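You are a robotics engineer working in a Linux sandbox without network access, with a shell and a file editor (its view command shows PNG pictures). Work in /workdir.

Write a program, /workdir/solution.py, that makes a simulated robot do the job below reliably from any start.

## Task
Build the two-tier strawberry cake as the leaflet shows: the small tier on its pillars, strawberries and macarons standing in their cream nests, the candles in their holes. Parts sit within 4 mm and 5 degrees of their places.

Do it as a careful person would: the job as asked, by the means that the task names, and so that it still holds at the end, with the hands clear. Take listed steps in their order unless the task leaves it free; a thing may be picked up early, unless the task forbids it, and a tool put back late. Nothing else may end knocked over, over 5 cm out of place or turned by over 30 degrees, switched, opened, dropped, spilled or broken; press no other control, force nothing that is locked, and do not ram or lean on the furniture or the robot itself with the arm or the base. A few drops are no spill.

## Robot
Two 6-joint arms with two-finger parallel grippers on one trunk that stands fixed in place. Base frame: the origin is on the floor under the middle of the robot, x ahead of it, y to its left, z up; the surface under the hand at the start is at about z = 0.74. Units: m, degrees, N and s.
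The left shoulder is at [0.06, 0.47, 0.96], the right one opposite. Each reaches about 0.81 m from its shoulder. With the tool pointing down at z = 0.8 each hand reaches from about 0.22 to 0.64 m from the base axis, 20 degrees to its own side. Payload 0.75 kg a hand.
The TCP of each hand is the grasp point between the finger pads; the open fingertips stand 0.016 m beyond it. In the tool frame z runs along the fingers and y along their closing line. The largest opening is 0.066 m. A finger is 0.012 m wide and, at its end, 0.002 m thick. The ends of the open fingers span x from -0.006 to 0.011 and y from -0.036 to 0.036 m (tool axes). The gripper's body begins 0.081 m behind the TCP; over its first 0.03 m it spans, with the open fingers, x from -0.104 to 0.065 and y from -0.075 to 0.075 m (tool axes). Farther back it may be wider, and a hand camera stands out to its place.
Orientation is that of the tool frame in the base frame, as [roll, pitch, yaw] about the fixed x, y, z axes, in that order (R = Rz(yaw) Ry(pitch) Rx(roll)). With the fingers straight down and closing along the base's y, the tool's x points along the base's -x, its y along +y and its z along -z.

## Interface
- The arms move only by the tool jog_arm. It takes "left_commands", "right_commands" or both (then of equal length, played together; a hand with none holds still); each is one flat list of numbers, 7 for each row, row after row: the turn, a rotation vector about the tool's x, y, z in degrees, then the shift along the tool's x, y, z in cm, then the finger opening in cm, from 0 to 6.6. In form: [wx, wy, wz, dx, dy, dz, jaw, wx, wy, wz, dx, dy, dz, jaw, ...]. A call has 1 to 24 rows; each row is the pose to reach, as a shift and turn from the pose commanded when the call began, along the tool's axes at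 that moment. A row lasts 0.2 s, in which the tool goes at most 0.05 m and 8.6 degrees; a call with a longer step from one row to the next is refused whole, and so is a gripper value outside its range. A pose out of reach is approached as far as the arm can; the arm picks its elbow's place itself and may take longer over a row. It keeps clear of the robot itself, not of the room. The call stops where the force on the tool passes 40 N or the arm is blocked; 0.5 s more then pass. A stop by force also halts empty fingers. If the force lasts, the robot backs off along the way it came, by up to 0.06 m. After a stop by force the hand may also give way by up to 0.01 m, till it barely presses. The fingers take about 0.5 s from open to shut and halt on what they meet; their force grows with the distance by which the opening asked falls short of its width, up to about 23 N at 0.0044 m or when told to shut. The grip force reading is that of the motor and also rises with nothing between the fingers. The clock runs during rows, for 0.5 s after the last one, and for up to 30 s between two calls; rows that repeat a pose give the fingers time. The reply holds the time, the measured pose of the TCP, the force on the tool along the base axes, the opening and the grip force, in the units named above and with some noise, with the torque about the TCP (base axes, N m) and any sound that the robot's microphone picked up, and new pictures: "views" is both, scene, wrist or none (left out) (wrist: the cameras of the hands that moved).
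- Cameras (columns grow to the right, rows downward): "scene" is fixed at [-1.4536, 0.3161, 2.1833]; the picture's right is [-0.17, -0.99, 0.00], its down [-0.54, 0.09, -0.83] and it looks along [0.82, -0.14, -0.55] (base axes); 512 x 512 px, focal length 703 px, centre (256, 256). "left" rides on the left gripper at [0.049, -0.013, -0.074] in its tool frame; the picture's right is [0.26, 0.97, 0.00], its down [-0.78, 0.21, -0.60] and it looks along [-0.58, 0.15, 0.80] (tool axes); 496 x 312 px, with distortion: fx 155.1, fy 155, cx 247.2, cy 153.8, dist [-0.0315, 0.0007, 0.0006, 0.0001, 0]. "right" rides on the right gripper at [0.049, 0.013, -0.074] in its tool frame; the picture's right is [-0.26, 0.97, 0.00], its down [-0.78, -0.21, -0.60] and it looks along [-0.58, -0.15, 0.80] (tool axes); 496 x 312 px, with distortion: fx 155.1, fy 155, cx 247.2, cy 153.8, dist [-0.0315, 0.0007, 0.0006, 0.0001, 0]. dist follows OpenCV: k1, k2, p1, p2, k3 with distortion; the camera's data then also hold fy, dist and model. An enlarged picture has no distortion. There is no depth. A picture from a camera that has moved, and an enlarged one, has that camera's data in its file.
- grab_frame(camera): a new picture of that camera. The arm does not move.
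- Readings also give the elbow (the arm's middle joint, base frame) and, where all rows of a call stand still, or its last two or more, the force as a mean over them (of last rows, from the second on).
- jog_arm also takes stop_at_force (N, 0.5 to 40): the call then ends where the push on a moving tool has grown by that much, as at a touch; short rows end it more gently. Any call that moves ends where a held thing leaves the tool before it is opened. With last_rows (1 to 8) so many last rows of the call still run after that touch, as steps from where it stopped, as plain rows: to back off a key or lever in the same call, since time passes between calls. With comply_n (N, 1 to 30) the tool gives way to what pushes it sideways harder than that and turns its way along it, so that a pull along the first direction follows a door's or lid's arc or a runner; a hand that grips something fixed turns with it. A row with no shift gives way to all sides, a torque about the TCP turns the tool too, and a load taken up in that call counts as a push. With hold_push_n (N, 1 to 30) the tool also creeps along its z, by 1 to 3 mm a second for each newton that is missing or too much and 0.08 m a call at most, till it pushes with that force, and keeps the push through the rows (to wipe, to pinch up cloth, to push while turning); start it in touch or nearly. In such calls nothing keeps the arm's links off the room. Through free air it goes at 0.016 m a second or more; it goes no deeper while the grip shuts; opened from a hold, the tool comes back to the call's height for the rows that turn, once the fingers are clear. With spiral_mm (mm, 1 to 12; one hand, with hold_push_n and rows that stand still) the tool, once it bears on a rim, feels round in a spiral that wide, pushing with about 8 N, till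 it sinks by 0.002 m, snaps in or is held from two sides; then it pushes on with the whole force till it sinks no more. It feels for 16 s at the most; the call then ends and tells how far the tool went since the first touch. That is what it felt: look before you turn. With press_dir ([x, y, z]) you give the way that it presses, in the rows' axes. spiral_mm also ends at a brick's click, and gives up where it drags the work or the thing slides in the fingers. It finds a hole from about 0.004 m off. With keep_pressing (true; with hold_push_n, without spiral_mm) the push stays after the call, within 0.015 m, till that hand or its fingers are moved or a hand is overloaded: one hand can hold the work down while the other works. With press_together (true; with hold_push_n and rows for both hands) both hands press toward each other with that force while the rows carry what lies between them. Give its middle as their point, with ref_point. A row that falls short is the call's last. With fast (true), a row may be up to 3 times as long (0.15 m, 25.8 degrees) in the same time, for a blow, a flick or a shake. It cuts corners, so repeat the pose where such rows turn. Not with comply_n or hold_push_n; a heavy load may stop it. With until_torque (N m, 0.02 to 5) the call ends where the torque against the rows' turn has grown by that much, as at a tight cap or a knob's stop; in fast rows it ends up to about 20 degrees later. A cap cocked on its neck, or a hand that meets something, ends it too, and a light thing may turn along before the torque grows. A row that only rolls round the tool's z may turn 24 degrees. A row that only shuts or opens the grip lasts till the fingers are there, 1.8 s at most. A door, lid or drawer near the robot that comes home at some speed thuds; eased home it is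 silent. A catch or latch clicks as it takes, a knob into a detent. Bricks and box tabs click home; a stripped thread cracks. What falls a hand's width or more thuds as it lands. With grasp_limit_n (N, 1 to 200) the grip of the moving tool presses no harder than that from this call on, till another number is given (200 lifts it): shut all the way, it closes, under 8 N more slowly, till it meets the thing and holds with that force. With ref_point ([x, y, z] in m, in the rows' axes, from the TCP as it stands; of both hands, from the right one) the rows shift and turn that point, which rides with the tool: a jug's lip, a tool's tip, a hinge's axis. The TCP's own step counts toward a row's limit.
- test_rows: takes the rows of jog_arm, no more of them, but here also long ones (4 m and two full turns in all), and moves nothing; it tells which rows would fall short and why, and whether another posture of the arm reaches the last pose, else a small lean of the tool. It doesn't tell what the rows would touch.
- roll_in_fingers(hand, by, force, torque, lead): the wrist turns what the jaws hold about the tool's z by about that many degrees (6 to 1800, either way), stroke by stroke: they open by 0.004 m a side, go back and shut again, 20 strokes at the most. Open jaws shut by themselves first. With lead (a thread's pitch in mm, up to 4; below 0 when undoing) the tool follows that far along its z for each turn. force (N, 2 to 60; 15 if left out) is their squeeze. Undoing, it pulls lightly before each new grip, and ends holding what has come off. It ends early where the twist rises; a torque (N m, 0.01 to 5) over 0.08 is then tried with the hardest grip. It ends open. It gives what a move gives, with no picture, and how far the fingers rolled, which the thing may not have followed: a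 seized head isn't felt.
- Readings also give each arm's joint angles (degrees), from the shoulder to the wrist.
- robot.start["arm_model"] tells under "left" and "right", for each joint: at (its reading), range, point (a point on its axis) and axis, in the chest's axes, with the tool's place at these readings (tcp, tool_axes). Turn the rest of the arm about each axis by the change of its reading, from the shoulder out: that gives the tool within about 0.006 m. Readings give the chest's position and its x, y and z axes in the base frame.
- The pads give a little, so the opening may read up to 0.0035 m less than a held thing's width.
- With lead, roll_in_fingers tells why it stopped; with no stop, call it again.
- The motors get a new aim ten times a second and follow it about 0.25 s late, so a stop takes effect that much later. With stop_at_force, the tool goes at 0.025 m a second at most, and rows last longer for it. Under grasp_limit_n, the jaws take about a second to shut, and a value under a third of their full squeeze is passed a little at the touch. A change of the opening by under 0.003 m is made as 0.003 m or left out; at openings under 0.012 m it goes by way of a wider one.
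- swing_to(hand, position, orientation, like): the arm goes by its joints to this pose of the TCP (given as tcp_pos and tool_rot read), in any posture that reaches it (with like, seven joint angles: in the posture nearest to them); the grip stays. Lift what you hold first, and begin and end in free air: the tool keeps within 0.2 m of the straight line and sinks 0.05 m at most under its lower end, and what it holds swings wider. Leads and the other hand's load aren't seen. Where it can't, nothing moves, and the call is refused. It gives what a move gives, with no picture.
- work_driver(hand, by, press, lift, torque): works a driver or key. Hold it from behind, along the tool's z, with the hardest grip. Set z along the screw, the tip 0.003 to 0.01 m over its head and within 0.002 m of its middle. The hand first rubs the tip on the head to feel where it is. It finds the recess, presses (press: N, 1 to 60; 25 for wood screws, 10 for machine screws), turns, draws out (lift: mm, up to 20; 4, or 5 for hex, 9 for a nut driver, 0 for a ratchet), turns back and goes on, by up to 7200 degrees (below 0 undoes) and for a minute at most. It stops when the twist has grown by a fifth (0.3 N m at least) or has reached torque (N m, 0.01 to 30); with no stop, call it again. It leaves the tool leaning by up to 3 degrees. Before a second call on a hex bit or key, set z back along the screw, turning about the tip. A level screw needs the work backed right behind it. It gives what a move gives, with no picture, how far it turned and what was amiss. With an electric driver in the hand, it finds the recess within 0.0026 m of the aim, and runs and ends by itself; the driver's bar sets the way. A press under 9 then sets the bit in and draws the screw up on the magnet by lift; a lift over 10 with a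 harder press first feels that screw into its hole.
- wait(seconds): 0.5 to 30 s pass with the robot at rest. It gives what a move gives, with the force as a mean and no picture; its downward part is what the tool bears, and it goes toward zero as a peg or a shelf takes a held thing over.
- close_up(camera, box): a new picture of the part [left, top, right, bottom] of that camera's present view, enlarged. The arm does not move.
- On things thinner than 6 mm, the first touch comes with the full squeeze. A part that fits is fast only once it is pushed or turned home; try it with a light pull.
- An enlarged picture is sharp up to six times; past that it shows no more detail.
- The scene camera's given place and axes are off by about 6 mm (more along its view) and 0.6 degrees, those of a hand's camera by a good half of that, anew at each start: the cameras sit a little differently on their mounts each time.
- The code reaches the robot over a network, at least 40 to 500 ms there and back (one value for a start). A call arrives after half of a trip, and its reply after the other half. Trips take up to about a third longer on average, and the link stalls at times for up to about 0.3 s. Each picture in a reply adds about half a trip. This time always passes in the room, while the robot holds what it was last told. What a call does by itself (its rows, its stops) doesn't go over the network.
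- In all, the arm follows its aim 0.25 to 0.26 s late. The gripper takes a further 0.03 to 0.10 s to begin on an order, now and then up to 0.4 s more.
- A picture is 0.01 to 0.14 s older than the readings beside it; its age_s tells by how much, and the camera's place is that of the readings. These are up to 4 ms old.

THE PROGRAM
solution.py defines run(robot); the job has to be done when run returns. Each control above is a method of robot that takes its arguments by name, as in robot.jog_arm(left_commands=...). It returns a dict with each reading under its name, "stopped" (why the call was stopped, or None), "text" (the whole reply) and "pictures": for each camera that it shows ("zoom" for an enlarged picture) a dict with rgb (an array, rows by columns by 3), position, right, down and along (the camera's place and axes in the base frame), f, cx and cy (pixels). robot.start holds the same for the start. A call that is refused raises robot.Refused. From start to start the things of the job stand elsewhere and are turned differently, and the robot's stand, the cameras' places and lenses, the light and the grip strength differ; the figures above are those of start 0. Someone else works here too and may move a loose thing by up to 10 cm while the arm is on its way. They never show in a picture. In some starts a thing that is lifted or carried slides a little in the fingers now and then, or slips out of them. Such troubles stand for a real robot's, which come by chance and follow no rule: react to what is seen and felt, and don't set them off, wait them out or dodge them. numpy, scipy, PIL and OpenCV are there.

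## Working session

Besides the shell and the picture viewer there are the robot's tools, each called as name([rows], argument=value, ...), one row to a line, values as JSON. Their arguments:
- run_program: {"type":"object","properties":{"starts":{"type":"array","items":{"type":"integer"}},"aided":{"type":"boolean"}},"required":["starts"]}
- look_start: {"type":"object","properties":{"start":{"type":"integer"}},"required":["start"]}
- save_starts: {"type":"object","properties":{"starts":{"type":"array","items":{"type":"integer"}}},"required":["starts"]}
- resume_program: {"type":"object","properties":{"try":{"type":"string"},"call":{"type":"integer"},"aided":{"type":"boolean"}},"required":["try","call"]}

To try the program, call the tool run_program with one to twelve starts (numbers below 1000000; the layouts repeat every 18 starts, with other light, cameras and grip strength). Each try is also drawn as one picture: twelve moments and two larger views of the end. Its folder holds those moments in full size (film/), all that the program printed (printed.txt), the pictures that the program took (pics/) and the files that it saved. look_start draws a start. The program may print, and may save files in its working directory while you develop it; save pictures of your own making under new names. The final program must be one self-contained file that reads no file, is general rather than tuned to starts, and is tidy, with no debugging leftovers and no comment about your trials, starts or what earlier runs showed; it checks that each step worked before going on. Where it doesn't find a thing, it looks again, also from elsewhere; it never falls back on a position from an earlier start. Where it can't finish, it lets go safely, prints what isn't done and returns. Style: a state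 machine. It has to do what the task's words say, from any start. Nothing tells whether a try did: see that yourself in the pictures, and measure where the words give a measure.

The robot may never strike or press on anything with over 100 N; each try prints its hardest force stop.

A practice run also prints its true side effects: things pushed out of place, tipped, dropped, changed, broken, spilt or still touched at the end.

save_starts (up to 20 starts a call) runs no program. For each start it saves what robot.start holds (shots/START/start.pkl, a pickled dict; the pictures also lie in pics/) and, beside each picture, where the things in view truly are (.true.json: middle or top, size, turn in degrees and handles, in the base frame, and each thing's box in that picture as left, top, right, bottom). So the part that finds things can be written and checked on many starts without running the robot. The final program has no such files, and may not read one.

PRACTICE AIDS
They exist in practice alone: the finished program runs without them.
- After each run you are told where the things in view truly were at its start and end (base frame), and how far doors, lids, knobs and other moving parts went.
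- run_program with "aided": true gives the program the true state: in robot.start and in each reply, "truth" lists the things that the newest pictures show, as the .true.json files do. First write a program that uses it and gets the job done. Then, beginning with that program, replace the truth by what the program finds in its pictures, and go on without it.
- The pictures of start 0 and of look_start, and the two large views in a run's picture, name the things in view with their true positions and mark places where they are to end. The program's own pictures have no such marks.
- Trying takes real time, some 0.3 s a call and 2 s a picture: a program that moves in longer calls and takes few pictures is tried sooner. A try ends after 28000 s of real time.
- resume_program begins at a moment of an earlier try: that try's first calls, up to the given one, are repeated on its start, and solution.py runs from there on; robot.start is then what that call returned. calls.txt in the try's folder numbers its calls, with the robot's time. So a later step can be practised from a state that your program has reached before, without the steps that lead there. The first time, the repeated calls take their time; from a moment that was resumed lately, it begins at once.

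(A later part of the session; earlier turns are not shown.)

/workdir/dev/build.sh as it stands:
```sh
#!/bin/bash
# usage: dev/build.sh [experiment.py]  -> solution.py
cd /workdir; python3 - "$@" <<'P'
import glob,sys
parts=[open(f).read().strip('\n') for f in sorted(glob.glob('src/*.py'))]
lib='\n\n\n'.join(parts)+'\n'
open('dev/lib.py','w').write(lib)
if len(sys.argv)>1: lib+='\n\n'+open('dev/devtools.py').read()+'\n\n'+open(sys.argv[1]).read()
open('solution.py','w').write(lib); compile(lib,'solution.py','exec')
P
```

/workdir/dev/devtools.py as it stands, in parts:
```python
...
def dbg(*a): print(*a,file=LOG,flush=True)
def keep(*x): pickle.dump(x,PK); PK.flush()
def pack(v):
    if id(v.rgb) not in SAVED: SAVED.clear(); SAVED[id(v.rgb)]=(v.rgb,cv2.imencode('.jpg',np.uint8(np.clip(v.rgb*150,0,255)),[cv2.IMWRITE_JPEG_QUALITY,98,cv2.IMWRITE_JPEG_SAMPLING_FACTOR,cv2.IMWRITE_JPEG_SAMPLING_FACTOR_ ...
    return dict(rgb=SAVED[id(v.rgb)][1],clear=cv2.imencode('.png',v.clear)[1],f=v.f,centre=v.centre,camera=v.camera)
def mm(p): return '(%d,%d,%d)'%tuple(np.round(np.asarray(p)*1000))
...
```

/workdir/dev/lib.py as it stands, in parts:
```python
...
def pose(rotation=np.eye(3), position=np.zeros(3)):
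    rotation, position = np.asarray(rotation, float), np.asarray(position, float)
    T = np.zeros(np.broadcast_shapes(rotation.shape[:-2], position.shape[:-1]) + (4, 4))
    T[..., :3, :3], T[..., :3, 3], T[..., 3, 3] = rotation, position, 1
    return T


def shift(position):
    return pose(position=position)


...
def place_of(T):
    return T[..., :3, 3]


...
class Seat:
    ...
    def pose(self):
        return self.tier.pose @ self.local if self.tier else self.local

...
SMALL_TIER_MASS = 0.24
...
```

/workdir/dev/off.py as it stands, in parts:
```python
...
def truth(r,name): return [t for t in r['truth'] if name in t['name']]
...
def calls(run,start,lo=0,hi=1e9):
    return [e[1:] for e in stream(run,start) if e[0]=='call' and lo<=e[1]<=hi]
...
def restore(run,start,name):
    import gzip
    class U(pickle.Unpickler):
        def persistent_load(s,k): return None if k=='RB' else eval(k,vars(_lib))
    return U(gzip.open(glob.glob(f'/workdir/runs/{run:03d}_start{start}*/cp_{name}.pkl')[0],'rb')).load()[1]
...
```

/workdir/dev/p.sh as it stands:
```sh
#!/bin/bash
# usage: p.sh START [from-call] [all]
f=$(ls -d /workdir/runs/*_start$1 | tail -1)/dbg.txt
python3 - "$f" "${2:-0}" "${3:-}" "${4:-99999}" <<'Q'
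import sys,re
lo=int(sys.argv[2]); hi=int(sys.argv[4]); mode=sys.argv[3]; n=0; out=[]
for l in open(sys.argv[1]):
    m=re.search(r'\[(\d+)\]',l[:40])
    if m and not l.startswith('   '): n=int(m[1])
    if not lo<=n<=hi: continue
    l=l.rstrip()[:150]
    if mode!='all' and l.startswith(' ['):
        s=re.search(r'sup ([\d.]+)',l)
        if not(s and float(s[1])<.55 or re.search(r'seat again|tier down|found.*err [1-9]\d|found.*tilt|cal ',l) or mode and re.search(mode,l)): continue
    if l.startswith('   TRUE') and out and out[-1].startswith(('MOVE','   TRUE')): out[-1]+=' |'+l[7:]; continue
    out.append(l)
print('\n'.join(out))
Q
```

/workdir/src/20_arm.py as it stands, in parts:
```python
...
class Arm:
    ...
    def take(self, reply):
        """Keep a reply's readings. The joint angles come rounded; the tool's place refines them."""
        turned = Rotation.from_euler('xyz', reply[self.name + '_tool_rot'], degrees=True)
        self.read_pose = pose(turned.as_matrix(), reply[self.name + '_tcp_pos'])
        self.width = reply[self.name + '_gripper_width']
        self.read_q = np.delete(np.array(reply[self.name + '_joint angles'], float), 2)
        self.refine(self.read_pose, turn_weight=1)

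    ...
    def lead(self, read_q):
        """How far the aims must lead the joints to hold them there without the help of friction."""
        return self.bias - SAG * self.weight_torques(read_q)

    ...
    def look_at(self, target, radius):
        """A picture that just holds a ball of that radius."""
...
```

```bash
cd /workdir; sort -k2 -n /tmp/mem.txt | tail -2; tail -qn1 runs/045*/dbg.txt | cut -c1-60; dev/p.sh 6 | cut -c1-140 | grep -v found | head -90
```

```text
05:39:21 1406 1.15
05:37:21 1435 3.37
real 2025 cpu 199 sim 2334.3 {'swing_to': array([3. , 1.2]),
real 2357 cpu 220 sim 2727.4 {'swing_to': array([3. , 1.1]),
real 1556 cpu 210 sim 1941.1 {'swing_to': array([2. , 2.5]),
real 1961 cpu 149 sim 2223.2 {'swing_to': array([2. , 0.7]),
real 1434 cpu 119 sim 1714.3 {'swing_to': array([4. , 4.3]),
real 2167 cpu 160 sim 2585.8 {'swing_to': array([2. , 0.8]),
>calibrate [0] t0
 [16] cal [0.5 0.7]
 [29] cal [0.7 1.1]
 [44] cal [0.7 1.9]
 [56] cal [0.8 1.7]
>survey [56] t108
MOVE [106] t171 pillar right c0.0 (636,-230,797) -> (479,22,814) tilt 30/29 | [ 0.9  0.5 -0. ] 0
MOVE [146] t263 pillar right c0.0 (634,-282,798) -> (418,25,814) tilt 29/29 | [-0.5 -0.1 -0. ] 0
MOVE [190] t345 pillar right c0.0 (634,-334,797) -> (475,-39,814) tilt 30/29 | [-0.5  0.1 -0. ] 0
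MOVE [236] t435 pillar right c0.0 (634,-386,796) -> (415,-35,814) tilt 30/29 | [-0.9  0.5 -0. ] 0
>examine [271] t499
MOVE [281] t527 strawberry left c0.9 (661,272,759) -> (503,-70,821) tilt 39/37
TROUBLE [326] insert the strawberry does not go into its seat ['insert', 'lower']
>recover [326] t602
>recover_held [326] t602
   TRUE [ 0.6  0.6 -0.2] 0
>examine [350] t633
MOVE [363] t668 strawberry left c0.6 (637,418,759) -> (383,-63,821) tilt 23/22
 [403] anchor right sup 0.52 [155] [81] [-0.2 -0.2  0.9  0.1  0.2 -0.2]
   TRUE [-0.4 -0.6 -0.2] 0
>examine [403] t747
MOVE [417] t786 strawberry left c0.7 (545,410,759) -> (510,50,821) tilt 22/22
TROUBLE [448] insert the strawberry does not go into its seat ['insert', 'lower']
>recover [448] t847
>recover_held [448] t847
   TRUE [ 0.4  0.6 -0.2] 0
>examine [480] t893
MOVE [489] t917 strawberry left c0.6 (335,398,759) -> (390,57,821) tilt 6/7 | [ 0.4  1.4 -0.2] 0
MOVE [531] t1002 macaron left c4.8 (583,181,764) -> (359,-2,821) tilt 22/0
 [548] anchor right sup 0.51 [106] [54] [ 0.5 -0.2  1.8  0.3  0.2 -0.6]
 [557] anchor right sup 0.49 [91] [45] [ 0.4  0.3  1.3  0.4  0.1 -0.5]
 [576] anchor right sup 0.52 [97] [50] [ 0.3 -0.3  1.8  0.4  0.1 -0.5]
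 [583] anchor right sup 0.52 [94] [49] [ 0.5 -0.6  1.8  0.3  0.1 -0.5]
MOVE [591] t1120 macaron right c4.4 (359,-2,832) -> (442,-95,821) tilt 0/0
MOVE [625] t1186 macaron left c2.4 (583,337,764) -> (535,-12,821) tilt 0/45
TROUBLE [632] carry the macaron cannot be set down there as it is held ['carry', 'bring_over', 'aim_at_seat']
>recover [632] t1205
>recover_held [632] t1205
TROUBLE [633] carry the macaron cannot be set down there as it is held ['carry', 'bring_over', 'aim_at_seat']
>recover [633] t1207
>recover_held [633] t1207
TROUBLE [634] carry the macaron cannot be set down there as it is held ['carry', 'bring_over', 'aim_at_seat']
>recover [634] t1208
>recover_held [634] t1208
MOVE [659] t1246 macaron left c6.8 (452,81,832) -> (535,-12,821) tilt 0/37
MOVE [697] t1310 macaron left c0.3 (583,285,764) -> (359,-2,821) tilt 0/0
 [715] anchor right sup 0.51 [155] [79] [-0.4 -0.7  0.4 -0.1  0.  -0.2]
 [722] anchor right sup 0.51 [148] [75] [-0.4 -0.4  0.3 -0.1  0.1 -0.1]
 [730] anchor right sup 0.50 [133] [66] [-0.3 -0.2  0.3 -0.   0.1 -0.2]
MOVE [730] t1367 macaron left c0.4 (583,233,764) -> (452,81,821) tilt 15/0
>choose_haul [766] t1434
>inspect [766] t1434
>choose_haul [783] t1465
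HAUL [783] t1465 small tier c4.6 (440,-303,-156°) (397,-261,-110°) (355,-219,-63°)  [('right', 0)]
>locate [795] t1503
>choose_haul [802] t1515
HAUL [802] t1515 small tier c3.9 (357,-226,-62°) (357,-226,-62°) (446,-6,-93°) (446,-6,-93°) seat [('left', 30), ('right', 37)]
   !! 820 jog_arm stopped in row 19 (right hand): the held thing left the tool; the commanded pose is now the measured one []
TROUBLE [820] carry_tier a move ended early: stopped in row 19 (right hand): the held thing left the tool; the commanded pose is now the mea
>recover [820] t1564
>return_tier [820] t1564
   !! 823 jog_arm stopped in row 11 (left hand): the held thing left the tool; the commanded pose is now the measured one []
TROUBLE [823] return_tier a move ended early: stopped in row 11 (left hand): the held thing left the tool; the commanded pose is now the mea
>recover [823] t1573
>return_tier [823] t1573
TROUBLE [823] return_tier the left arm cannot follow that line ['return_tier', 'carry_tier', 'lead', 'joints_along']
>recover [823] t1573
>locate [827] t1584
 [838] small sup 0.00 [179 172] [0 0] [-0.  0.  0.  0.  0. 72.]
 [844] small sup 0.01 [179 173 177 173 174] [ 0  0  0 10  0] [ 8.2 -3.8  0.1 -0.  -0.  70.1]
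TROUBLE [844] locate the small tier is nowhere to be seen ['locate', 'locate_small_tier', 'find_small_tier']
>recover [844] t1613
>locate [844] t1613
 [848] small sup 0.01 [172 175] [3 0] [-9.   0.2 -0.1 -0.  -0.  55.5]
 [854] small sup 0.01 [173 170 180 174 174] [0 0 0 5 0] [  -9.5    0.3   -0.2   -0.    -0.  -101.9]
TROUBLE [854] locate the small tier is nowhere to be seen ['locate', 'locate_small_tier', 'find_small_tier']
>recover [854] t1629
>locate [854] t1629
 [858] small sup 0.00 [173 177] [0 0] [  0.   0.   0.   0.   0. 150.]
 [864] small sup 0.00 [177 173 180 180 172] [0 0 0 0 0] [ 0.  0.  0.  0.  0. 69.]
TROUBLE [864] locate the small tier is nowhere to be seen ['locate', 'locate_small_tier', 'find_small_tier']
>recover [864] t1644
>locate [864] t1644
 [868] small sup 0.00 [180 172] [0 0] [   4.4    5.1    0.3    0.     0.  -120. ]
 [875] small sup 0.00 [178 173 179 173 173] [0 0 0 0 0] [   4.4    6.7    0.     0.     0.  -123. ]
TROUBLE [875] locate the small tier is nowhere to be seen ['locate', 'locate_small_tier', 'find_small_tier']
>recover [875] t1663
>locate [875] t1663
 [879] small sup 0.00 [177 173] [0 0] [ 0.  0.  0.  0.  0. 78.]
 [885] small sup 0.01 [179 172 180 173 175] [0 0 0 8 0] [ 6.5 -1.7  0.2 -0.  -0.  73.3]
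```

View /workdir/runs/045_start6/film.png

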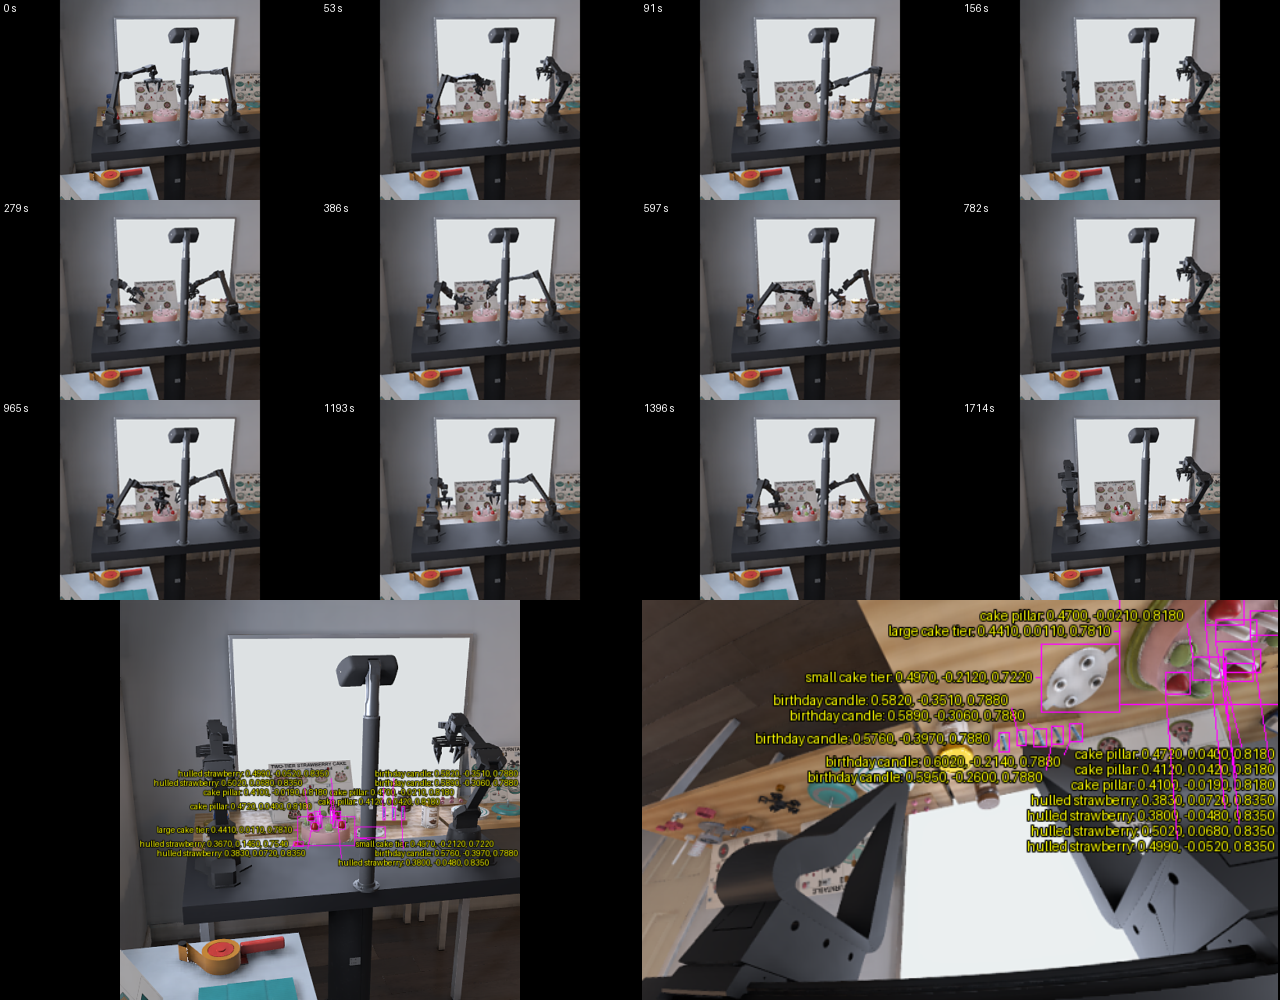

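```bash
cd /workdir; for s in 1 12 3 7 15; do echo == $s; grep -E "HAUL|!!" runs/045_start$s/dbg.txt | cut -c1-150; done
cat > dev/c.py <<'E'
from off import *
run,start,lo,hi=map(int,sys.argv[1:5])
for n,name,k,r in calls(run,start,lo,hi):
    if name in('jog_arm','wait'):
        s=''
        for a in('left','right'):
            if a+'_commands' in k:
                c=np.reshape(k[a+'_commands'],(-1,7)); s+=f" {a[0]}{len(c)} p{np.round(np.array(r[a+'_tcp_pos'])*1000).astype(int)} w{r[a+'_gripper_width']*1000:.1f} g{r[a+'_grip_force']:.1f} f{np.round(r[a+'_ft_force']).astype(int)}"
        t=[(np.round(np.array(t['centre'])*1000).astype(int).tolist(),t['yaw'],t.get('tilt')) for t in r.get('truth',[]) if len(sys.argv)>5 and sys.argv[5] in t['name']][:1]
        print(n,'t%.0f'%r['time_s'],s,*t,'STOP' if r['stopped'] else '')
E
cd dev; timeout 100 python3 c.py 45 6 808 827 small
```

```text
== 1
HAUL [544] t995 large tier c0.1 (543,-56,1°) (483,-76,1°)  [('left', 38), ('right', 30)]
HAUL [790] t1438 large tier c0.1 (486,-75,0°) (503,-66,0°)  [('left', 38), ('right', 30)]
HAUL [834] t1546 small tier c3.2 (375,-363,-150°) (335,-291,-118°) (295,-219,-86°)  [('right', 0)]
   !! 844 jog_arm stopped in row 14 (right hand): the held thing left the tool; the commanded pose is now the measured one []
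HAUL [869] t1622 small tier c2.4 (323,-262,-85°) (323,-262,-85°) (501,-66,-86°) (501,-66,-86°) seat [('left', 45), ('right', 45)]
== 12
HAUL [628] t1158 large tier c0.3 (489,-5,0°) (479,-55,0°)  [('left', 38), ('right', 30)]
HAUL [965] t1819 large tier c0.5 (481,-51,0°) (479,-45,0°)  [('left', 45), ('right', 30)]
HAUL [1021] t1937 small tier c4.7 (359,-267,157°) (334,-233,-146°) (310,-199,-90°)  [('right', 0)]
   !! 1031 jog_arm stopped in row 11 (right hand): the held thing left the tool; the commanded pose is now the measured one []
HAUL [1052] t2001 small tier c3.8 (361,-248,-163°) (343,-234,-119°) (325,-219,-75°)  [('right', 0)]
HAUL [1083] t2067 small tier c4.3 (355,-214,-100°) (332,-207,-95°) (310,-199,-90°)  [('right', 30)]
HAUL [1100] t2109 small tier c5.2 (316,-201,-94°) (316,-201,-94°) (481,-47,-90°) (481,-47,-90°) seat [('left', 23), ('right', 30)]
== 3
HAUL [516] t949 large tier c0.4 (556,-10,0°) (476,-40,0°)  [('left', 38), ('right', 38)]
HAUL [790] t1465 large tier c0.2 (479,-40,0°) (516,-20,0°)  [('left', 38), ('right', 30)]
HAUL [835] t1570 small tier c3.0 (347,-293,-117°) (328,-246,-102°) (310,-199,-86°)  [('right', 8)]
HAUL [853] t1616 small tier c2.5 (310,-212,-85°) (310,-212,-85°) (513,-22,-86°) (513,-22,-86°) seat [('left', 38), ('right', 22)]
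== 7
HAUL [851] t1774 small tier c3.4 (347,-232,-47°) (328,-226,-64°) (310,-219,-82°)  [('right', 15)]
HAUL [867] t1816 small tier c2.9 (311,-221,-82°) (311,-221,-82°) (460,58,-82°) (460,58,-82°) seat [('left', 30), ('right', 45)]
== 15
810 t1534  r14 p[ 390 -315  815] w52.6 g0.1 f[-6 -2  2] ([348, -226, 774], -63.0, 0) 
812 t1537  l12 p[ 314 -140  795] w42.1 g0.0 f[-6 14  2] ([348, -226, 774], -63.0, 0) 
813 t1540  l13 p[ 315 -140  794] w42.1 g0.0 f[-5 11  3] ([348, -226, 774], -63.0, 0) 
814 t1544  l13 p[ 314 -140  792] w42.1 g0.0 f[-7 15  2] ([348, -226, 774], -63.0, 0) 
815 t1547  l11 p[ 318 -146  765] w42.1 g0.0 f[-7 16  3] ([348, -226, 774], -63.0, 0) 
816 t1549  l3 p[ 318 -146  765] w25.7 g3.0 f[-3  9  1] ([348, -226, 774], -63.0, 0) 
817 t1552  r12 p[ 386 -309  794] w39.8 g0.1 f[2 0 4] ([348, -226, 774], -63.0, 0) 
818 t1555  r11 p[ 382 -301  769] w39.8 g0.1 f[ 2 -1  2] ([348, -226, 774], -63.0, 0) 
819 t1558  r3 p[ 381 -301  768] w24.2 g5.2 f[ 3 -3  4] ([347, -226, 774], -63.0, 0) 
820 t1564  l24 p[ 317 -145  882] w23.8 g5.5 f[-4 14 -2] r24 p[ 381 -301  895] w0.0 g9.4 f[-1 -1  0] ([334, -204, 819], -65.0, 51) STOP
821 t1567  l12 p[ 318 -143  894] w23.8 g5.2 f[ 1  0 -7] r12 p[ 380 -302  918] w0.0 g9.9 f[-1  0 -5] ([332, -194, 824], -64.0, 59) 
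822 t1569  l7 p[ 316 -148  909] w23.8 g5.5 f[-8 21 -5] r7 p[ 382 -302  912] w0.0 g9.9 f[-8 -1 -1] ([319, -176, 827], -64.0, 78) 
823 t1573  l24 p[ 315 -160  886] w23.0 g4.1 f[0 1 2] r24 p[ 383 -301  857] w0.0 g10.2 f[1 1 0] ([316, -179, 823], -51.0, 84) STOP
824 t1574  l2 p[ 317 -161  888] w22.6 g2.8 f[  6 -14   4] r2 p[ 383 -301  857] w0.0 g9.9 f[0 1 1] ([317, -180, 826], -55.0, 85) 
825 t1576  l5 p[ 316 -159  886] w35.5 g0.0 f[ 2 -7  2] r5 p[ 383 -301  857] w12.9 g0.1 f[1 0 0] ([317, -179, 825], -61.0, 84) 
826 t1580  l16 p[ 311 -145  925] w35.5 g0.0 f[  7 -18   0] 
827 t1584  r16 p[ 391 -317  902] w12.9 g0.0 f[-1  0 -5] ([387, -216, 760], 117.0, 142) 
```

```bash
cd /workdir; cat > dev/g.py <<'E'
import sys,re,glob
for f in sorted(glob.glob(f'/workdir/runs/{int(sys.argv[1]):03d}_start*/dbg.txt')):
    out=[];first=False
    for l in open(f):
        if l.startswith('MOVE'): nm=l.split()[3][:3]; first=True
        m=re.match(r' \[(\d+)\] grip sup ([\d.]+).*\[([^\]]*)\]$',l.strip('\n'))
        if m:
            d=[float(x) for x in m[3].split()]
            if max(abs(d[0]),abs(d[2]))>4.5 or abs(d[4])>8: out.append(f"{m[1]}{nm}{'' if first else '*'}({d[0]:.0f},{d[2]:.0f},{d[4]:.0f}°;{m[2]})")
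            first=False
    print(f.split('/')[-2],*out)
E
python3 dev/g.py 45; cd dev; timeout 100 python3 c.py 45 1 841 845 small;  timeout 100 python3 c.py 45 12 1028 1032 small; timeout 100 python3 c.py 45 12 1108 1124 small
```

```text
045_start1
045_start12
045_start15
045_start3
045_start6 334str*(-2,1,8°;0.88) 548mac(0,5,-1°;0.83)
045_start7
841 t1568  r11 p[ 453 -318  770] w42.1 g0.2 f[1 0 4] ([380, -361, 774], -150.0, 0) 
842 t1570  r3 p[ 452 -318  769] w25.7 g3.3 f[3 0 4] ([378, -361, 774], -150.0, 0) 
843 t1575  r19 p[ 377 -216  769] w25.7 g3.1 f[6 4 1] ([346, -299, 774], -111.0, 0) 
844 t1579  r19 p[ 309 -149  768] w10.3 g0.0 f[1 1 0] ([328, -260, 774], -85.0, 0) STOP
845 t1580  r2 p[ 309 -148  768] w0.0 g15.2 f[0 1 0] ([328, -260, 774], -85.0, 0) 
1028 t1957  r10 p[ 290 -235  769] w40.9 g0.2 f[1 0 3] ([364, -268, 774], 158.0, 0) 
1029 t1960  r3 p[ 290 -235  768] w26.0 g3.1 f[0 0 3] ([364, -269, 774], 158.0, 0) 
1030 t1965  r22 p[ 272 -273  771] w25.1 g4.4 f[-1  0 -2] ([354, -261, 774], -171.0, 0) 
1031 t1968  r22 p[ 285 -281  770] w12.3 g5.4 f[2 1 0] ([365, -249, 774], -163.0, 0) STOP
1032 t1969  r2 p[ 286 -281  770] w11.4 g3.8 f[1 1 1] ([365, -249, 774], -163.0, 0) 
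1109 t2130  l12 p[ 332 -116  806] w42.2 g0.1 f[-8 14  1] ([322, -200, 774], -95.0, 0) 
1110 t2133  l13 p[ 332 -114  806] w42.2 g0.0 f[-3  6  2] ([322, -200, 774], -95.0, 0) 
1111 t2136  l13 p[ 333 -113  806] w42.2 g0.1 f[-4  7  3] ([322, -200, 774], -95.0, 0) 
1112 t2139  l11 p[ 332 -120  774] w42.2 g0.0 f[-8 14  3] ([322, -200, 774], -95.0, 0) 
1113 t2142  l3 p[ 332 -121  773] w26.2 g4.6 f[ 5 -7  1] ([322, -201, 774], -95.0, 0) 
1114 t2144  r11 p[ 312 -297  794] w42.9 g0.2 f[-3 -2  4] ([322, -201, 774], -94.0, 0) 
1115 t2148  r13 p[ 314 -296  796] w42.9 g0.0 f[-3 -2  2] ([322, -201, 774], -94.0, 0) 
1116 t2150  r11 p[ 313 -291  768] w42.9 g0.0 f[-3 -2  5] ([322, -201, 774], -94.0, 0) 
1117 t2153  r3 p[ 313 -289  767] w24.2 g3.7 f[-1 -1  3] ([321, -200, 774], -94.0, 0) 
1118 t2159  l24 p[ 329 -120  915] w24.2 g3.8 f[-9 16 -3] r24 p[ 315 -285  918] w24.2 g3.8 f[ 0  1 -7] ([322, -199, 920], -94.0, 2) 
1119 t2160  l1 p[ 329 -120  915] w24.2 g3.8 f[-8 16 -3] r1 p[ 315 -285  918] w24.2 g3.8 f[ 1  0 -7] ([322, -199, 920], -94.0, 2) 
1120 t2165  l24 p[477  24 917] w24.2 g3.4 f[-11   9  -4] r24 p[ 474 -138  919] w24.2 g3.8 f[-9 -6 -2] ([475, -55, 920], -90.0, 1) 
1121 t2166  l5 p[486  33 919] w24.2 g3.8 f[-13  10  -3] r5 p[ 484 -130  918] w24.2 g3.5 f[-8 -6 -1] ([485, -47, 921], -90.0, 0) 
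1122 t2169  l10 p[489  34 909] w24.2 g3.6 f[2 0 2] r10 p[ 487 -129  907] w24.2 g3.2 f[-1 -1  2] ([487, -46, 910], -90.0, 0) 
```

```bash
cd /workdir; dev/p.sh 6 795 all 821 | cut -c1-140; grep -n "^8[12][0-9]" runs/045_start6/calls.txt | sed -n 10,13p | cut -c1-200; cat > dev/t33.py <<'E'
from off import *
b=restore(45,6,'802'); w=b.world
print(w.small_tier.pose[:3,3], w.cake.pose[:3,3],[a.offsets for a in w.arms])
for n,name,k,r in calls(45,6,819,821):
    for a in w.arms: a.take(r); print(n,a.name,place_of(a.tool)*1000,a.q)
    if n==820: print(r['text'][:900])
E
cd dev; timeout 100 python3 t33.py
```

```text
>locate [795] t1503
 [802] small sup 0.98 [169 181] [163 180] [ 2.7 -4.7  2.   0.  -0.   1.2]
>choose_haul [802] t1515
HAUL [802] t1515 small tier c3.9 (357,-226,-62°) (357,-226,-62°) (446,-6,-93°) (446,-6,-93°) seat [('left', 30), ('right', 37)]
 [808] near sup 0.67 [107] [72] [ 2.7  1.6 -1.9  1.2  0.4  0.7]
 [809] near sup 0.69 [108] [75] [ 2.5  1.8 -1.8  1.2  0.4  0.6]
 [811] near sup 1.00 [136] [136] [ 1.4 -0.3 -0.2 -0.2  0.  -0.2]
 [815] take [ 0.  -0.3 -0.3]
 [816] width 0.0257 0.028
 [818] take [0.  1.  0.3]
 [819] width 0.0242 0.028
   !! 820 jog_arm stopped in row 19 (right hand): the held thing left the tool; the commanded pose is now the measured one []
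TROUBLE [820] carry_tier a move ended early: stopped in row 19 (right hand): the held thing left the tool; the commanded pose is now the mea
>recover [820] t1564
>return_tier [820] t1564
   !! 823 jog_arm stopped in row 11 (left hand): the held thing left the tool; the commanded pose is now the measured one []
819:819 1558.2 s jog_arm
820:820 1563.6 s jog_arm
821:821 1566.7 s jog_arm
822:822 1568.8 s jog_arm
[ 0.36 -0.23  0.8 ] [ 0.45 -0.01  0.81] [array([-0.44, -0.13, -0.04,  1.25, -2.89, -3.88]), array([-1.28, -0.04,  0.06,  2.87, -2.43,  2.52])]
819 left [ 323.13 -154.31  770.91] [67.95 64.3  43.19 -3.94 44.1   7.94]
819 right [ 395.57 -302.89  767.27] [  8.59  35.29 109.34  43.    57.66  41.05]
820 left [ 321.55 -153.06  888.14] [67.73 55.26 38.31 -2.02 57.76  4.34]
820 right [ 394.55 -300.71  896.28] [  8.75  17.65 107.62  37.79  71.95  55.33]
time_s: 1563.6
left_tcp_pos: [0.317, -0.145, 0.8819]
left_tool_rot: [-179.6, 25.8, 119.2]
left_ft_force: [-4.4, 13.5, -2.4]
left_torque: [-0.09, -0.06, -0.05]
left_gripper_width: 0.0238
left_grip_force: 5.5
left_joint angles: [68.2, 55.4, 0.0, 38.4, -3.3, 60.7, 8.2]
left_elbow: [0.164, 0.2091, 1.0809]
right_tcp_pos: [0.3812, -0.3013, 0.8947]
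right_tool_rot: [-178.8, -36.8, 121.2]
right_ft_force: [-0.6, -0.6, -0.1]
right_torque: [0.09, 0.08, -0.04]
right_gripper_width: 0.0
right_grip_force: 9.4
right_joint angles: [10.0, 17.7, 0.0, 107.6, 34.9, 74.4, 52.8]
right_elbow: [0.206, -0.444, 1.2281]
left joints allow a turn about the tool's z of: [180.0, -160.0]
right joints allow a turn about the tool's z of: [120.0, -220.0]
chest position: [0.0, 0.0001, 0.9599]
chest axes: [[1.0, 0.0, 0.0], [0.0, 1.0, 0.0], [0.0, 0.0, 1.0]]
stopped in row 19 (right hand): the held thing left the tool; the comm
821 left [ 322.47 -150.73  900.34] [67.77 49.94 47.66 -3.06 49.48  5.33]
821 right [ 392.86 -300.69  919.79] [ 10.4   13.91 106.29  33.75  73.54  60.55]
```

```bash
cd /workdir; for s in 1 3 7 12 15; do echo == $s; dev/p.sh $s | cut -c1-125 | grep -vE "found|^>(recover|examine|choose_haul|locate|inspect)|cal |HAUL|tier down|anchor" | grep -vE "^MOVE.* c[0-2]\.[0-9] .*\| \[ ?-?[01]\.[0-9 ] +-?[01]\.[0-9 ] +-?[01]\.[0-9 ]\] [0-2]$" | sed 's/ \[.insert.*//; s/ \[.carry.*//' | head -40; done
```

```text
== 1
>calibrate [0] t0
>survey [61] t112
MOVE [357] t630 strawberry left c7.6 (444,85,755) -> (320,200,740) tilt 10/17 STAGE
MOVE [382] t722 strawberry left c1.5 (319,202,754) -> (485,-118,822) tilt 46/60
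   TRUE [ 1.  -0.9 -0.1] 0
MOVE [570] t1068 macaron left c5.1 (607,288,764) -> (399,-77,822) tilt 0/22 | [ 2.  -0.5  0. ] 91
MOVE [603] t1129 macaron right c4.4 (399,-77,833) -> (488,-163,822) tilt 0/0 | [ 0.5 -1.   0. ] 90
MOVE [638] t1185 macaron left c5.7 (608,236,764) -> (399,-77,822) tilt 7/22 | [2.  0.5 0. ] 90
MOVE [672] t1247 macaron right c5.0 (399,-77,833) -> (575,-74,822) tilt 0/37
TROUBLE [688] insert the macaron cannot be made out in the right hand
   TRUE [2.  1.5 0. ] 90
MOVE [717] t1320 macaron left c0.8 (609,132,764) -> (399,-77,822) tilt 30/22 | [ 2.  -0.5  0. ] 90
MOVE [756] t1380 macaron left c0.8 (609,184,764) -> (485,13,822) tilt 30/22 | [-0.5  0.   0. ] 90
   !! 844 jog_arm stopped in row 14 (right hand): the held thing left the tool; the commanded pose is now the measured one []
TROUBLE [844] slide_tier a move ended early: stopped in row 14 (right hand): the held thing left the tool; the commanded pose
 [856] small sup 0.07 [160 177] [16  7] [ -2.7   0.2  -1.4   0.1   0.1 -14. ]
 [863] small sup 0.07 [158 178 174 174 172] [13  8 17 15 11] [ -2.3   0.5  -1.5  -0.1   0.3 -15.7]
 [921] seat again sup 0.83 [164 164 165] [132 136 143] [-0.5 -0.5 -0.   0.1  0.1 -0.4]
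 [1201] seat again sup 0.82 [18 23 69] [15 14 61] [-0.2 -1.1 -0.3 -0.1 -1.3  0.7]
 [1212] seat again sup 0.88 [77 59 72] [66 49 69] [ 0.4  0.5 -0.2 -0.5 -0.6  0.1]
 [1222] seat again sup 0.92 [45 48 47] [41 42 46] [-0.7  1.3  0.1  0.7 -1.3 -0. ]
 [1239] seat again sup 0.89 [40 28 49] [32 27 45] [-0.5 -0.4  0.9 -2.4 -2.8  1.3]
 [1253] seat again sup 0.94 [36 12 17] [33 12 16] [-0.2  0.3  0.1  2.6 -0.6  3.8]
>finish [1253] t2330
   TRUE [ 0. -1. -2.] 0 0.0 | [-0.4 -0.6  0.4] 0 | [-1.4  0.8  0.2] 0 | [-1.2 -0.9 -0.1] 0 | [-0.2  1.4  0.9] 0 | [1.  0.6 1.
real 2025 cpu 199 sim 2334.3 {'swing_to': array([3. , 1.2]), 'jog_arm': array([ 744. , 1608.1]), 'close_up': array([507. , 18
== 3
>calibrate [0] t0
>survey [60] t108
MOVE [298] t526 strawberry right c1.1 (381,-21,759) -> (616,-72,822) tilt 37/37
TROUBLE [322] insert the strawberry does not go into its seat
   TRUE [ 0.7 -0.1 -0.2] 0
MOVE [542] t1024 macaron left c5.0 (584,406,763) -> (391,-39,822) tilt 0/14
MOVE [588] t1113 macaron right c4.4 (391,-39,833) -> (478,-128,822) tilt 0/0
MOVE [624] t1183 macaron left c6.0 (591,355,763) -> (391,-39,822) tilt 0/14
MOVE [664] t1252 macaron right c5.4 (391,-39,833) -> (567,-41,822) tilt 0/37
MOVE [698] t1317 macaron left c0.7 (599,303,763) -> (391,-39,822) tilt 0/14
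MOVE [734] t1380 macaron left c0.7 (605,252,763) -> (480,48,822) tilt 7/14
TROUBLE [766] insert the macaron does not go into its seat
 [902] seat again sup 0.77 [159 165 159] [114 133 125] [-0.4  0.1  0.1  0.2  0.3 -0.3]
MOVE [911] t1753 strawberry left c0.8 (281,387,758) -> (514,-22,927) tilt 45/44
 [950] seat again sup 0.84 [46 47 49] [38 40 41] [-0.1  1.1 -0.2 -1.9 -2.8  6.8]
   TRUE [-0.1  1.1  0.9] 0
MOVE [950] t1819 candle right c0.3 (600,-237,788) -> (524,18,920) tilt 37/37
TROUBLE [979] insert the candle does not go into its seat
   TRUE [-0.8 -0.5  1.4] 0
 [1180] seat again sup 0.91 [78 75 75] [78 62 67] [ 0.5 -0.1  0.7 -0.3  0.1 -1. ]
 [1193] seat again sup 0.81 [28 30 33] [27 25 22] [ 0.7  0.3 -0.4  2.1  3.9 13. ]
>finish [1193] t2218
   TRUE [-0. -0. -2.] 0 0.0 | [ 0.4 -0.6  0.5] 0 | [ 0.4 -0.7  0.6] 0 | [1.1 0.6 0.4] 0 | [0.8 0.1 0.4] 0 | [ 0.6 -0.4  0.6] 
real 1961 cpu 149 sim 2223.2 {'swing_to': array([2. , 0.7]), 'jog_arm': array([ 714. , 1598.7]), 'close_up': array([478. , 18
== 7
>calibrate [0] t0
>survey [58] t126
MOVE [290] t599 strawberry left c1.0 (454,410,767) -> (528,7,822) tilt 22/22
TROUBLE [315] insert the strawberry cannot be set down there as it is held
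TROUBLE [316] carry the strawberry cannot be set down there as it is held
TROUBLE [317] carry the strawberry cannot be set down there as it is held
   TRUE [-0.2 -0.2 -0.2] 0
MOVE [359] t745 strawberry right c4.7 (393,109,834) -> (528,7,822) tilt 29/29
TROUBLE [384] insert the strawberry cannot be set down there as it is held
TROUBLE [386] carry the strawberry cannot be set down there as it is held
TROUBLE [387] carry the strawberry cannot be set down there as it is held
   TRUE [ 0.2 -0.2 -0.2] 0
MOVE [425] t877 strawberry right c5.1 (409,-10,834) -> (528,7,822) tilt 37/37 | [ 1.2  0.2 -0.2] 0
MOVE [537] t1128 strawberry left c0.7 (397,513,759) -> (512,126,822) tilt 15/15
 [592] seat again sup 0.91 [49 48 32] [47 41 29] [ 0.2  0.5  0.6 -0.6 -0.6 -4.2]
   TRUE [ 0.8  1.2 -0.2] 0
MOVE [647] t1370 macaron left c1.7 (587,253,764) -> (473,-29,822) tilt 22/37
MOVE [707] t1496 macaron left c0.7 (586,409,765) -> (548,70,822) tilt 7/22
MOVE [736] t1553 macaron left c0.3 (587,357,765) -> (374,46,822) tilt 0/0
MOVE [788] t1643 macaron left c0.4 (587,306,764) -> (449,146,822) tilt 22/0
 [851] seat again sup 0.92 [54 56 49] [46 54 47] [ 1.2 -0.1  0.6 -2.4 -2.1 -0.1]
 [916] seat again sup 0.77 [165 141  53] [132 100  43] [-0.4  0.8  0.3  0.5  0.4  0.1]
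 [1207] seat again sup 0.91 [52 52 66] [47 52 56] [ 0.5 -0.3  0.8 -4.3 -1.2 -0.6]
 [1217] seat again sup 0.71 [48 49  0] [47 22  0] [ 0.5 -0.6  1.5 -0.1 -0.8 -3.9]
>finish [1217] t2574
   TRUE [ 0. -0. -2.] 0 0.0 | [0.  0.9 1. ] 0 | [-0.5 -0.3 -0. ] 0 | [ 0.4 -1.3  0.2] 0 | [0.9 0.1 0.8] 0 | [-0.3 -0.2  0.5] 
real 2167 cpu 160 sim 2585.8 {'swing_to': array([2. , 0.8]), 'jog_arm': array([ 687. , 1682.4]), 'close_up': array([530., 315
== 12
>calibrate [0] t0
>survey [61] t113
>search [115] t182
>survey [115] t182
MOVE [198] t326 pillar right c0.0 (623,-296,798) -> (459,25,815) tilt 29/29
TROUBLE [248] insert the pillar does not go into its seat
   TRUE [-0.3 -1.   0. ] 0
MOVE [380] t676 strawberry left c5.3 (536,166,759) -> (429,54,822) tilt 22/22 | [-0.3 -0.5 -0.1] 0
MOVE [431] t777 strawberry right c4.7 (429,54,835) -> (550,-65,822) tilt 29/29 | [ 2.3 -0.5 -0.1] 0
MOVE [489] t890 strawberry left c0.6 (659,187,758) -> (430,-66,822) tilt 31/29
   TRUE [ 1.5 -1.3 -0.1] 0
MOVE [662] t1287 macaron left c5.0 (596,356,764) -> (394,-52,822) tilt 0/14
MOVE [718] t1384 macaron right c4.4 (394,-52,833) -> (481,-141,822) tilt 0/0
MOVE [748] t1437 macaron left c5.7 (596,304,764) -> (394,-52,822) tilt 0/14
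TROUBLE [807] insert the macaron does not go into its seat
MOVE [843] t1603 macaron right c5.0 (394,-52,833) -> (570,-53,822) tilt 0/37
MOVE [887] t1689 macaron left c0.7 (595,252,764) -> (394,-52,822) tilt 0/14
MOVE [932] t1765 macaron left c0.7 (595,200,764) -> (482,36,822) tilt 7/14
 [1021] seat again sup 0.94 [55 52 56] [51 49 53] [0.7 1.1 0.2 4.4 1.3 0.4]
   !! 1031 jog_arm stopped in row 11 (right hand): the held thing left the tool; the commanded pose is now the measured one [
TROUBLE [1031] slide_tier a move ended early: stopped in row 11 (right hand): the held thing left the tool; the commanded pos
 [1040] small sup 0.06 [172 178] [ 8 14] [  -2.9   -1.4    3.4    0.1   -0.1 -147.7]
 [1046] small sup 0.05 [170 172 174 180 174] [10 10 10 11  6] [ -1.5   1.2   4.8  -0.1  -0.1 137.6]
 [1070] small sup 0.12 [173 178] [19 22] [  -0.6   -4.7   -0.3   -0.2    0.1 -144.4]
 [1077] small sup 0.12 [173 179 173 172 180] [17 23 21 18 23] [  -2.4   -4.7    0.7   -0.6    0.1 -146.7]
 [1146] seat again sup 0.70 [164 163 162] [110 115 117] [ 0.3 -0.5  0.2 -0.   0.1 -0.5]
MOVE [1245] t2389 candle right c0.1 (576,-269,788) -> (524,-48,921) tilt 30/29
TROUBLE [1277] insert the candle does not go into its seat
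   TRUE [1.  0.5 0.5] 0
 [1452] seat again sup 0.85 [34 49 48] [31 41 40] [ -0.9   0.4  -0.   -2.9  -1.4 -10. ]
>finish [1452] t2720
   TRUE [ 1.  0. -2.] 0 0.0 | [-0.2 -0.5  0. ] 0 | [0.7 0.2 1.1] 0 | [-0.5  0.1  0.7] 0 | [-0.5 -0.9  0.1] 0 | [ 0.9 -0.   0.
real 2357 cpu 220 sim 2727.4 {'swing_to': array([3. , 1.1]), 'jog_arm': array([ 858. , 1860.4]), 'close_up': array([593., 250
== 15
>calibrate [0] t0
>survey [58] t117
MOVE [357] t705 strawberry left c4.2 (694,245,759) -> (333,-165,821) tilt 38/37
TROUBLE [377] insert the strawberry cannot be set down there as it is held
TROUBLE [378] carry the strawberry cannot be set down there as it is held
TROUBLE [379] carry the strawberry cannot be set down there as it is held
   TRUE [ 0.8  0.4 -0.2] 0
MOVE [422] t811 strawberry right c4.7 (434,-28,833) -> (333,-165,821) tilt 22/22 | [-0.8 -0.4 -0.2] 0
MOVE [567] t1146 macaron left c4.8 (596,256,764) -> (370,-10,821) tilt 0/0
MOVE [623] t1253 macaron right c4.4 (370,-10,832) -> (397,-184,821) tilt 0/0
MOVE [653] t1310 macaron left c0.9 (596,205,765) -> (470,-83,821) tilt 7/37
MOVE [688] t1381 macaron left c0.8 (597,153,764) -> (297,-110,821) tilt 22/14
MOVE [730] t1460 macaron left c0.7 (596,101,764) -> (370,-10,821) tilt 29/0
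>survey [778] t1551
>survey [847] t1677
>survey [916] t1800
>finish [986] t1932
   TRUE [ 0.6  0.4 -0. ] 0 | [ 0.4  0.4 -0. ] 0 | [-0.6 -0.4 -0. ] 0 | [-0.4 -0.4 -0. ] 0 | [-0.5  0.3 -0.2] 0 | [-0.7  0.5 -
real 1556 cpu 210 sim 1941.1 {'swing_to': array([2. , 2.5]), 'jog_arm': array([ 513. , 1096.9]), 'close_up': array([472. , 22
```

```bash
cd /workdir; cat > dev/e7.py <<'E'
RESUME=lambda rb: restore('/workdir/runs/045_start6/cp_802.pkl')
def carry_tier(haul, goal):
    def tell(tag):
        t=truth(RB.truth,'small'); dbg('  ',tag,RB.last['time_s'],[(mm(place_of(a.tool)),a.width,RB.last[a.name+'_grip_force']) for a in haul.tools],t and (mm(t[0]['centre']),t[0].get('tilt')))
    for arm in haul.tools: arm.load = SMALL_TIER_MASS / 2
    tell('start'); keep('views',RB.calls,[pack(a.look_at(place_of(a.tool),.04)) for a in haul.tools])
    try:
        for k in range(10):
            haul.lead(shift(0.015*Z)@haul.aim); tell(k)
            if k in (1,5): keep('views',RB.calls,[pack(a.look_at(place_of(a.tool),.04)) for a in haul.tools])
    except Trouble as t: dbg(t); tell('lost')
    raise SystemExit
E
dev/build.sh dev/e7.py
```

```text
(no output)
```

resume_program(try="045_start6", call=802, aided=true)

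```text
start 6: the program ran to its end; ended at 1581 s after 30 calls; force stops 0; side effects: tc upper is still touched; picture: runs/046_start6/film.png
truly, at the start (base frame, m): large cake tier middle [0.434, -0.007, 0.781], turned -93.0 degrees; small cake tier middle [0.43, -0.303, 0.774], turned -157.0 degrees; cake pillar middle [0.624, -0.229, 0.798], turned -91.0 degrees; cake pillar middle [0.624, -0.281, 0.798], turned -91.0 degrees; cake pillar middle [0.623, -0.333, 0.798], turned -91.0 degrees; cake pillar middle [0.623, -0.385, 0.798], turned -91.0 degrees; birthday candle middle [0.573, -0.215, 0.788], turned -91.0 degrees; birthday candle middle [0.572, -0.261, 0.788], turned -91.0 degrees; birthday candle middle [0.572, -0.307, 0.788], turned -91.0 degrees; birthday candle middle [0.571, -0.353, 0.788], turned -91.0 degrees; birthday candle middle [0.571, -0.399, 0.788], turned -91.0 degrees; hulled strawberry middle [0.324, 0.399, 0.759], turned -176.0 degrees; hulled strawberry middle [0.392, 0.136, 0.754], turned 165.0 degrees; hulled strawberry middle [0.625, 0.417, 0.759], turned -60.0 degrees; hulled strawberry middle [0.533, 0.409, 0.759], turned 120.0 degrees; hulled strawberry middle [0.649, 0.272, 0.759], turned 12.0 degrees
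truly, at the end (base frame, m): large cake tier middle [0.434, -0.007, 0.781], turned -93.0 degrees; small cake tier middle [0.34, -0.213, 0.81], turned -64.0 degrees; cake pillar middle [0.466, 0.022, 0.818], turned -64.0 degrees; cake pillar middle [0.405, 0.026, 0.818], turned -53.0 degrees; cake pillar middle [0.463, -0.039, 0.818], turned -57.0 degrees; cake pillar middle [0.402, -0.035, 0.818], turned -43.0 degrees; birthday candle middle [0.573, -0.215, 0.788], turned -91.0 degrees; birthday candle middle [0.572, -0.261, 0.788], turned -91.0 degrees; birthday candle middle [0.572, -0.307, 0.788], turned -91.0 degrees; birthday candle middle [0.571, -0.353, 0.788], turned -91.0 degrees; birthday candle middle [0.571, -0.399, 0.788], turned -91.0 degrees; hulled strawberry middle [0.377, 0.057, 0.835], turned 145.0 degrees; hulled strawberry middle [0.392, 0.136, 0.754], turned 165.0 degrees; hulled strawberry middle [0.37, -0.064, 0.835], turned -77.0 degrees; hulled strawberry middle [0.497, 0.05, 0.835], turned 18.0 degrees; hulled strawberry middle [0.49, -0.07, 0.835], turned -46.0 degrees
```

```bash
cd /workdir; dev/p.sh 6 0 all | cut -c1-150
```

```text
><lambda> [802] t1515
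>choose_haul [802] t1515
HAUL [802] t1515 small tier c3.9 (357,-226,-62°) (357,-226,-62°) (446,-6,-93°) (446,-6,-93°) seat [('left', 30), ('right', 37)]
 [808] near sup 0.71 [106] [75] [ 2.6  1.6 -1.9  1.4  0.3  0.7]
 [810] near sup 0.99 [134] [132] [ 1.3 -0.5 -0.3 -0.2 -0.1 -0.2]
 [814] take [0.6 0.  0.1]
 [815] width 0.0257 0.028
 [818] take [-0.1  1.6 -1.4]
 [819] width 0.0242 0.028
   start 1560.7 [('(323,-155,772)', 0.0257, 3.5), ('(395,-302,766)', 0.0242, 4.3)] ('(347,-226,774)', 0)
   0 1563.8 [('(323,-154,780)', 0.0242, 4.0), ('(394,-300,781)', 0.0242, 3.7)] ('(346,-224,786)', 2)
   1 1566.5 [('(323,-154,793)', 0.0242, 3.3), ('(395,-300,795)', 0.0242, 3.6)] ('(346,-224,800)', 2)
   2 1569.7 [('(322,-154,808)', 0.0242, 2.6), ('(393,-300,810)', 0.0242, 3.9)] ('(345,-223,814)', 3)
   3 1572.4 [('(323,-154,822)', 0.0242, 3.1), ('(395,-300,826)', 0.0242, 3.4)] ('(346,-223,829)', 3)
   4 1575.0 [('(323,-154,838)', 0.0242, 3.1), ('(394,-300,840)', 0.0242, 3.9)] ('(346,-224,844)', 2)
   5 1577.7 [('(323,-154,853)', 0.0242, 2.8), ('(394,-300,855)', 0.0242, 3.6)] ('(346,-223,859)', 3)
   !! 832 jog_arm stopped in row 9 (right hand): the held thing left the tool; the commanded pose is now the measured one []
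a move ended early: stopped in row 9 (right hand): the held thing left the tool; the commanded pose is now the measured one
   lost 1581.1 [('(322,-153,866)', 0.0246, 3.4), ('(395,-300,872)', 0.0, 4.2)] ('(340,-213,810)', 39)
real 89 cpu 2 sim 1581.1 {'jog_arm': array([22. , 83.3]), 'close_up': array([8. , 5.6])}
```

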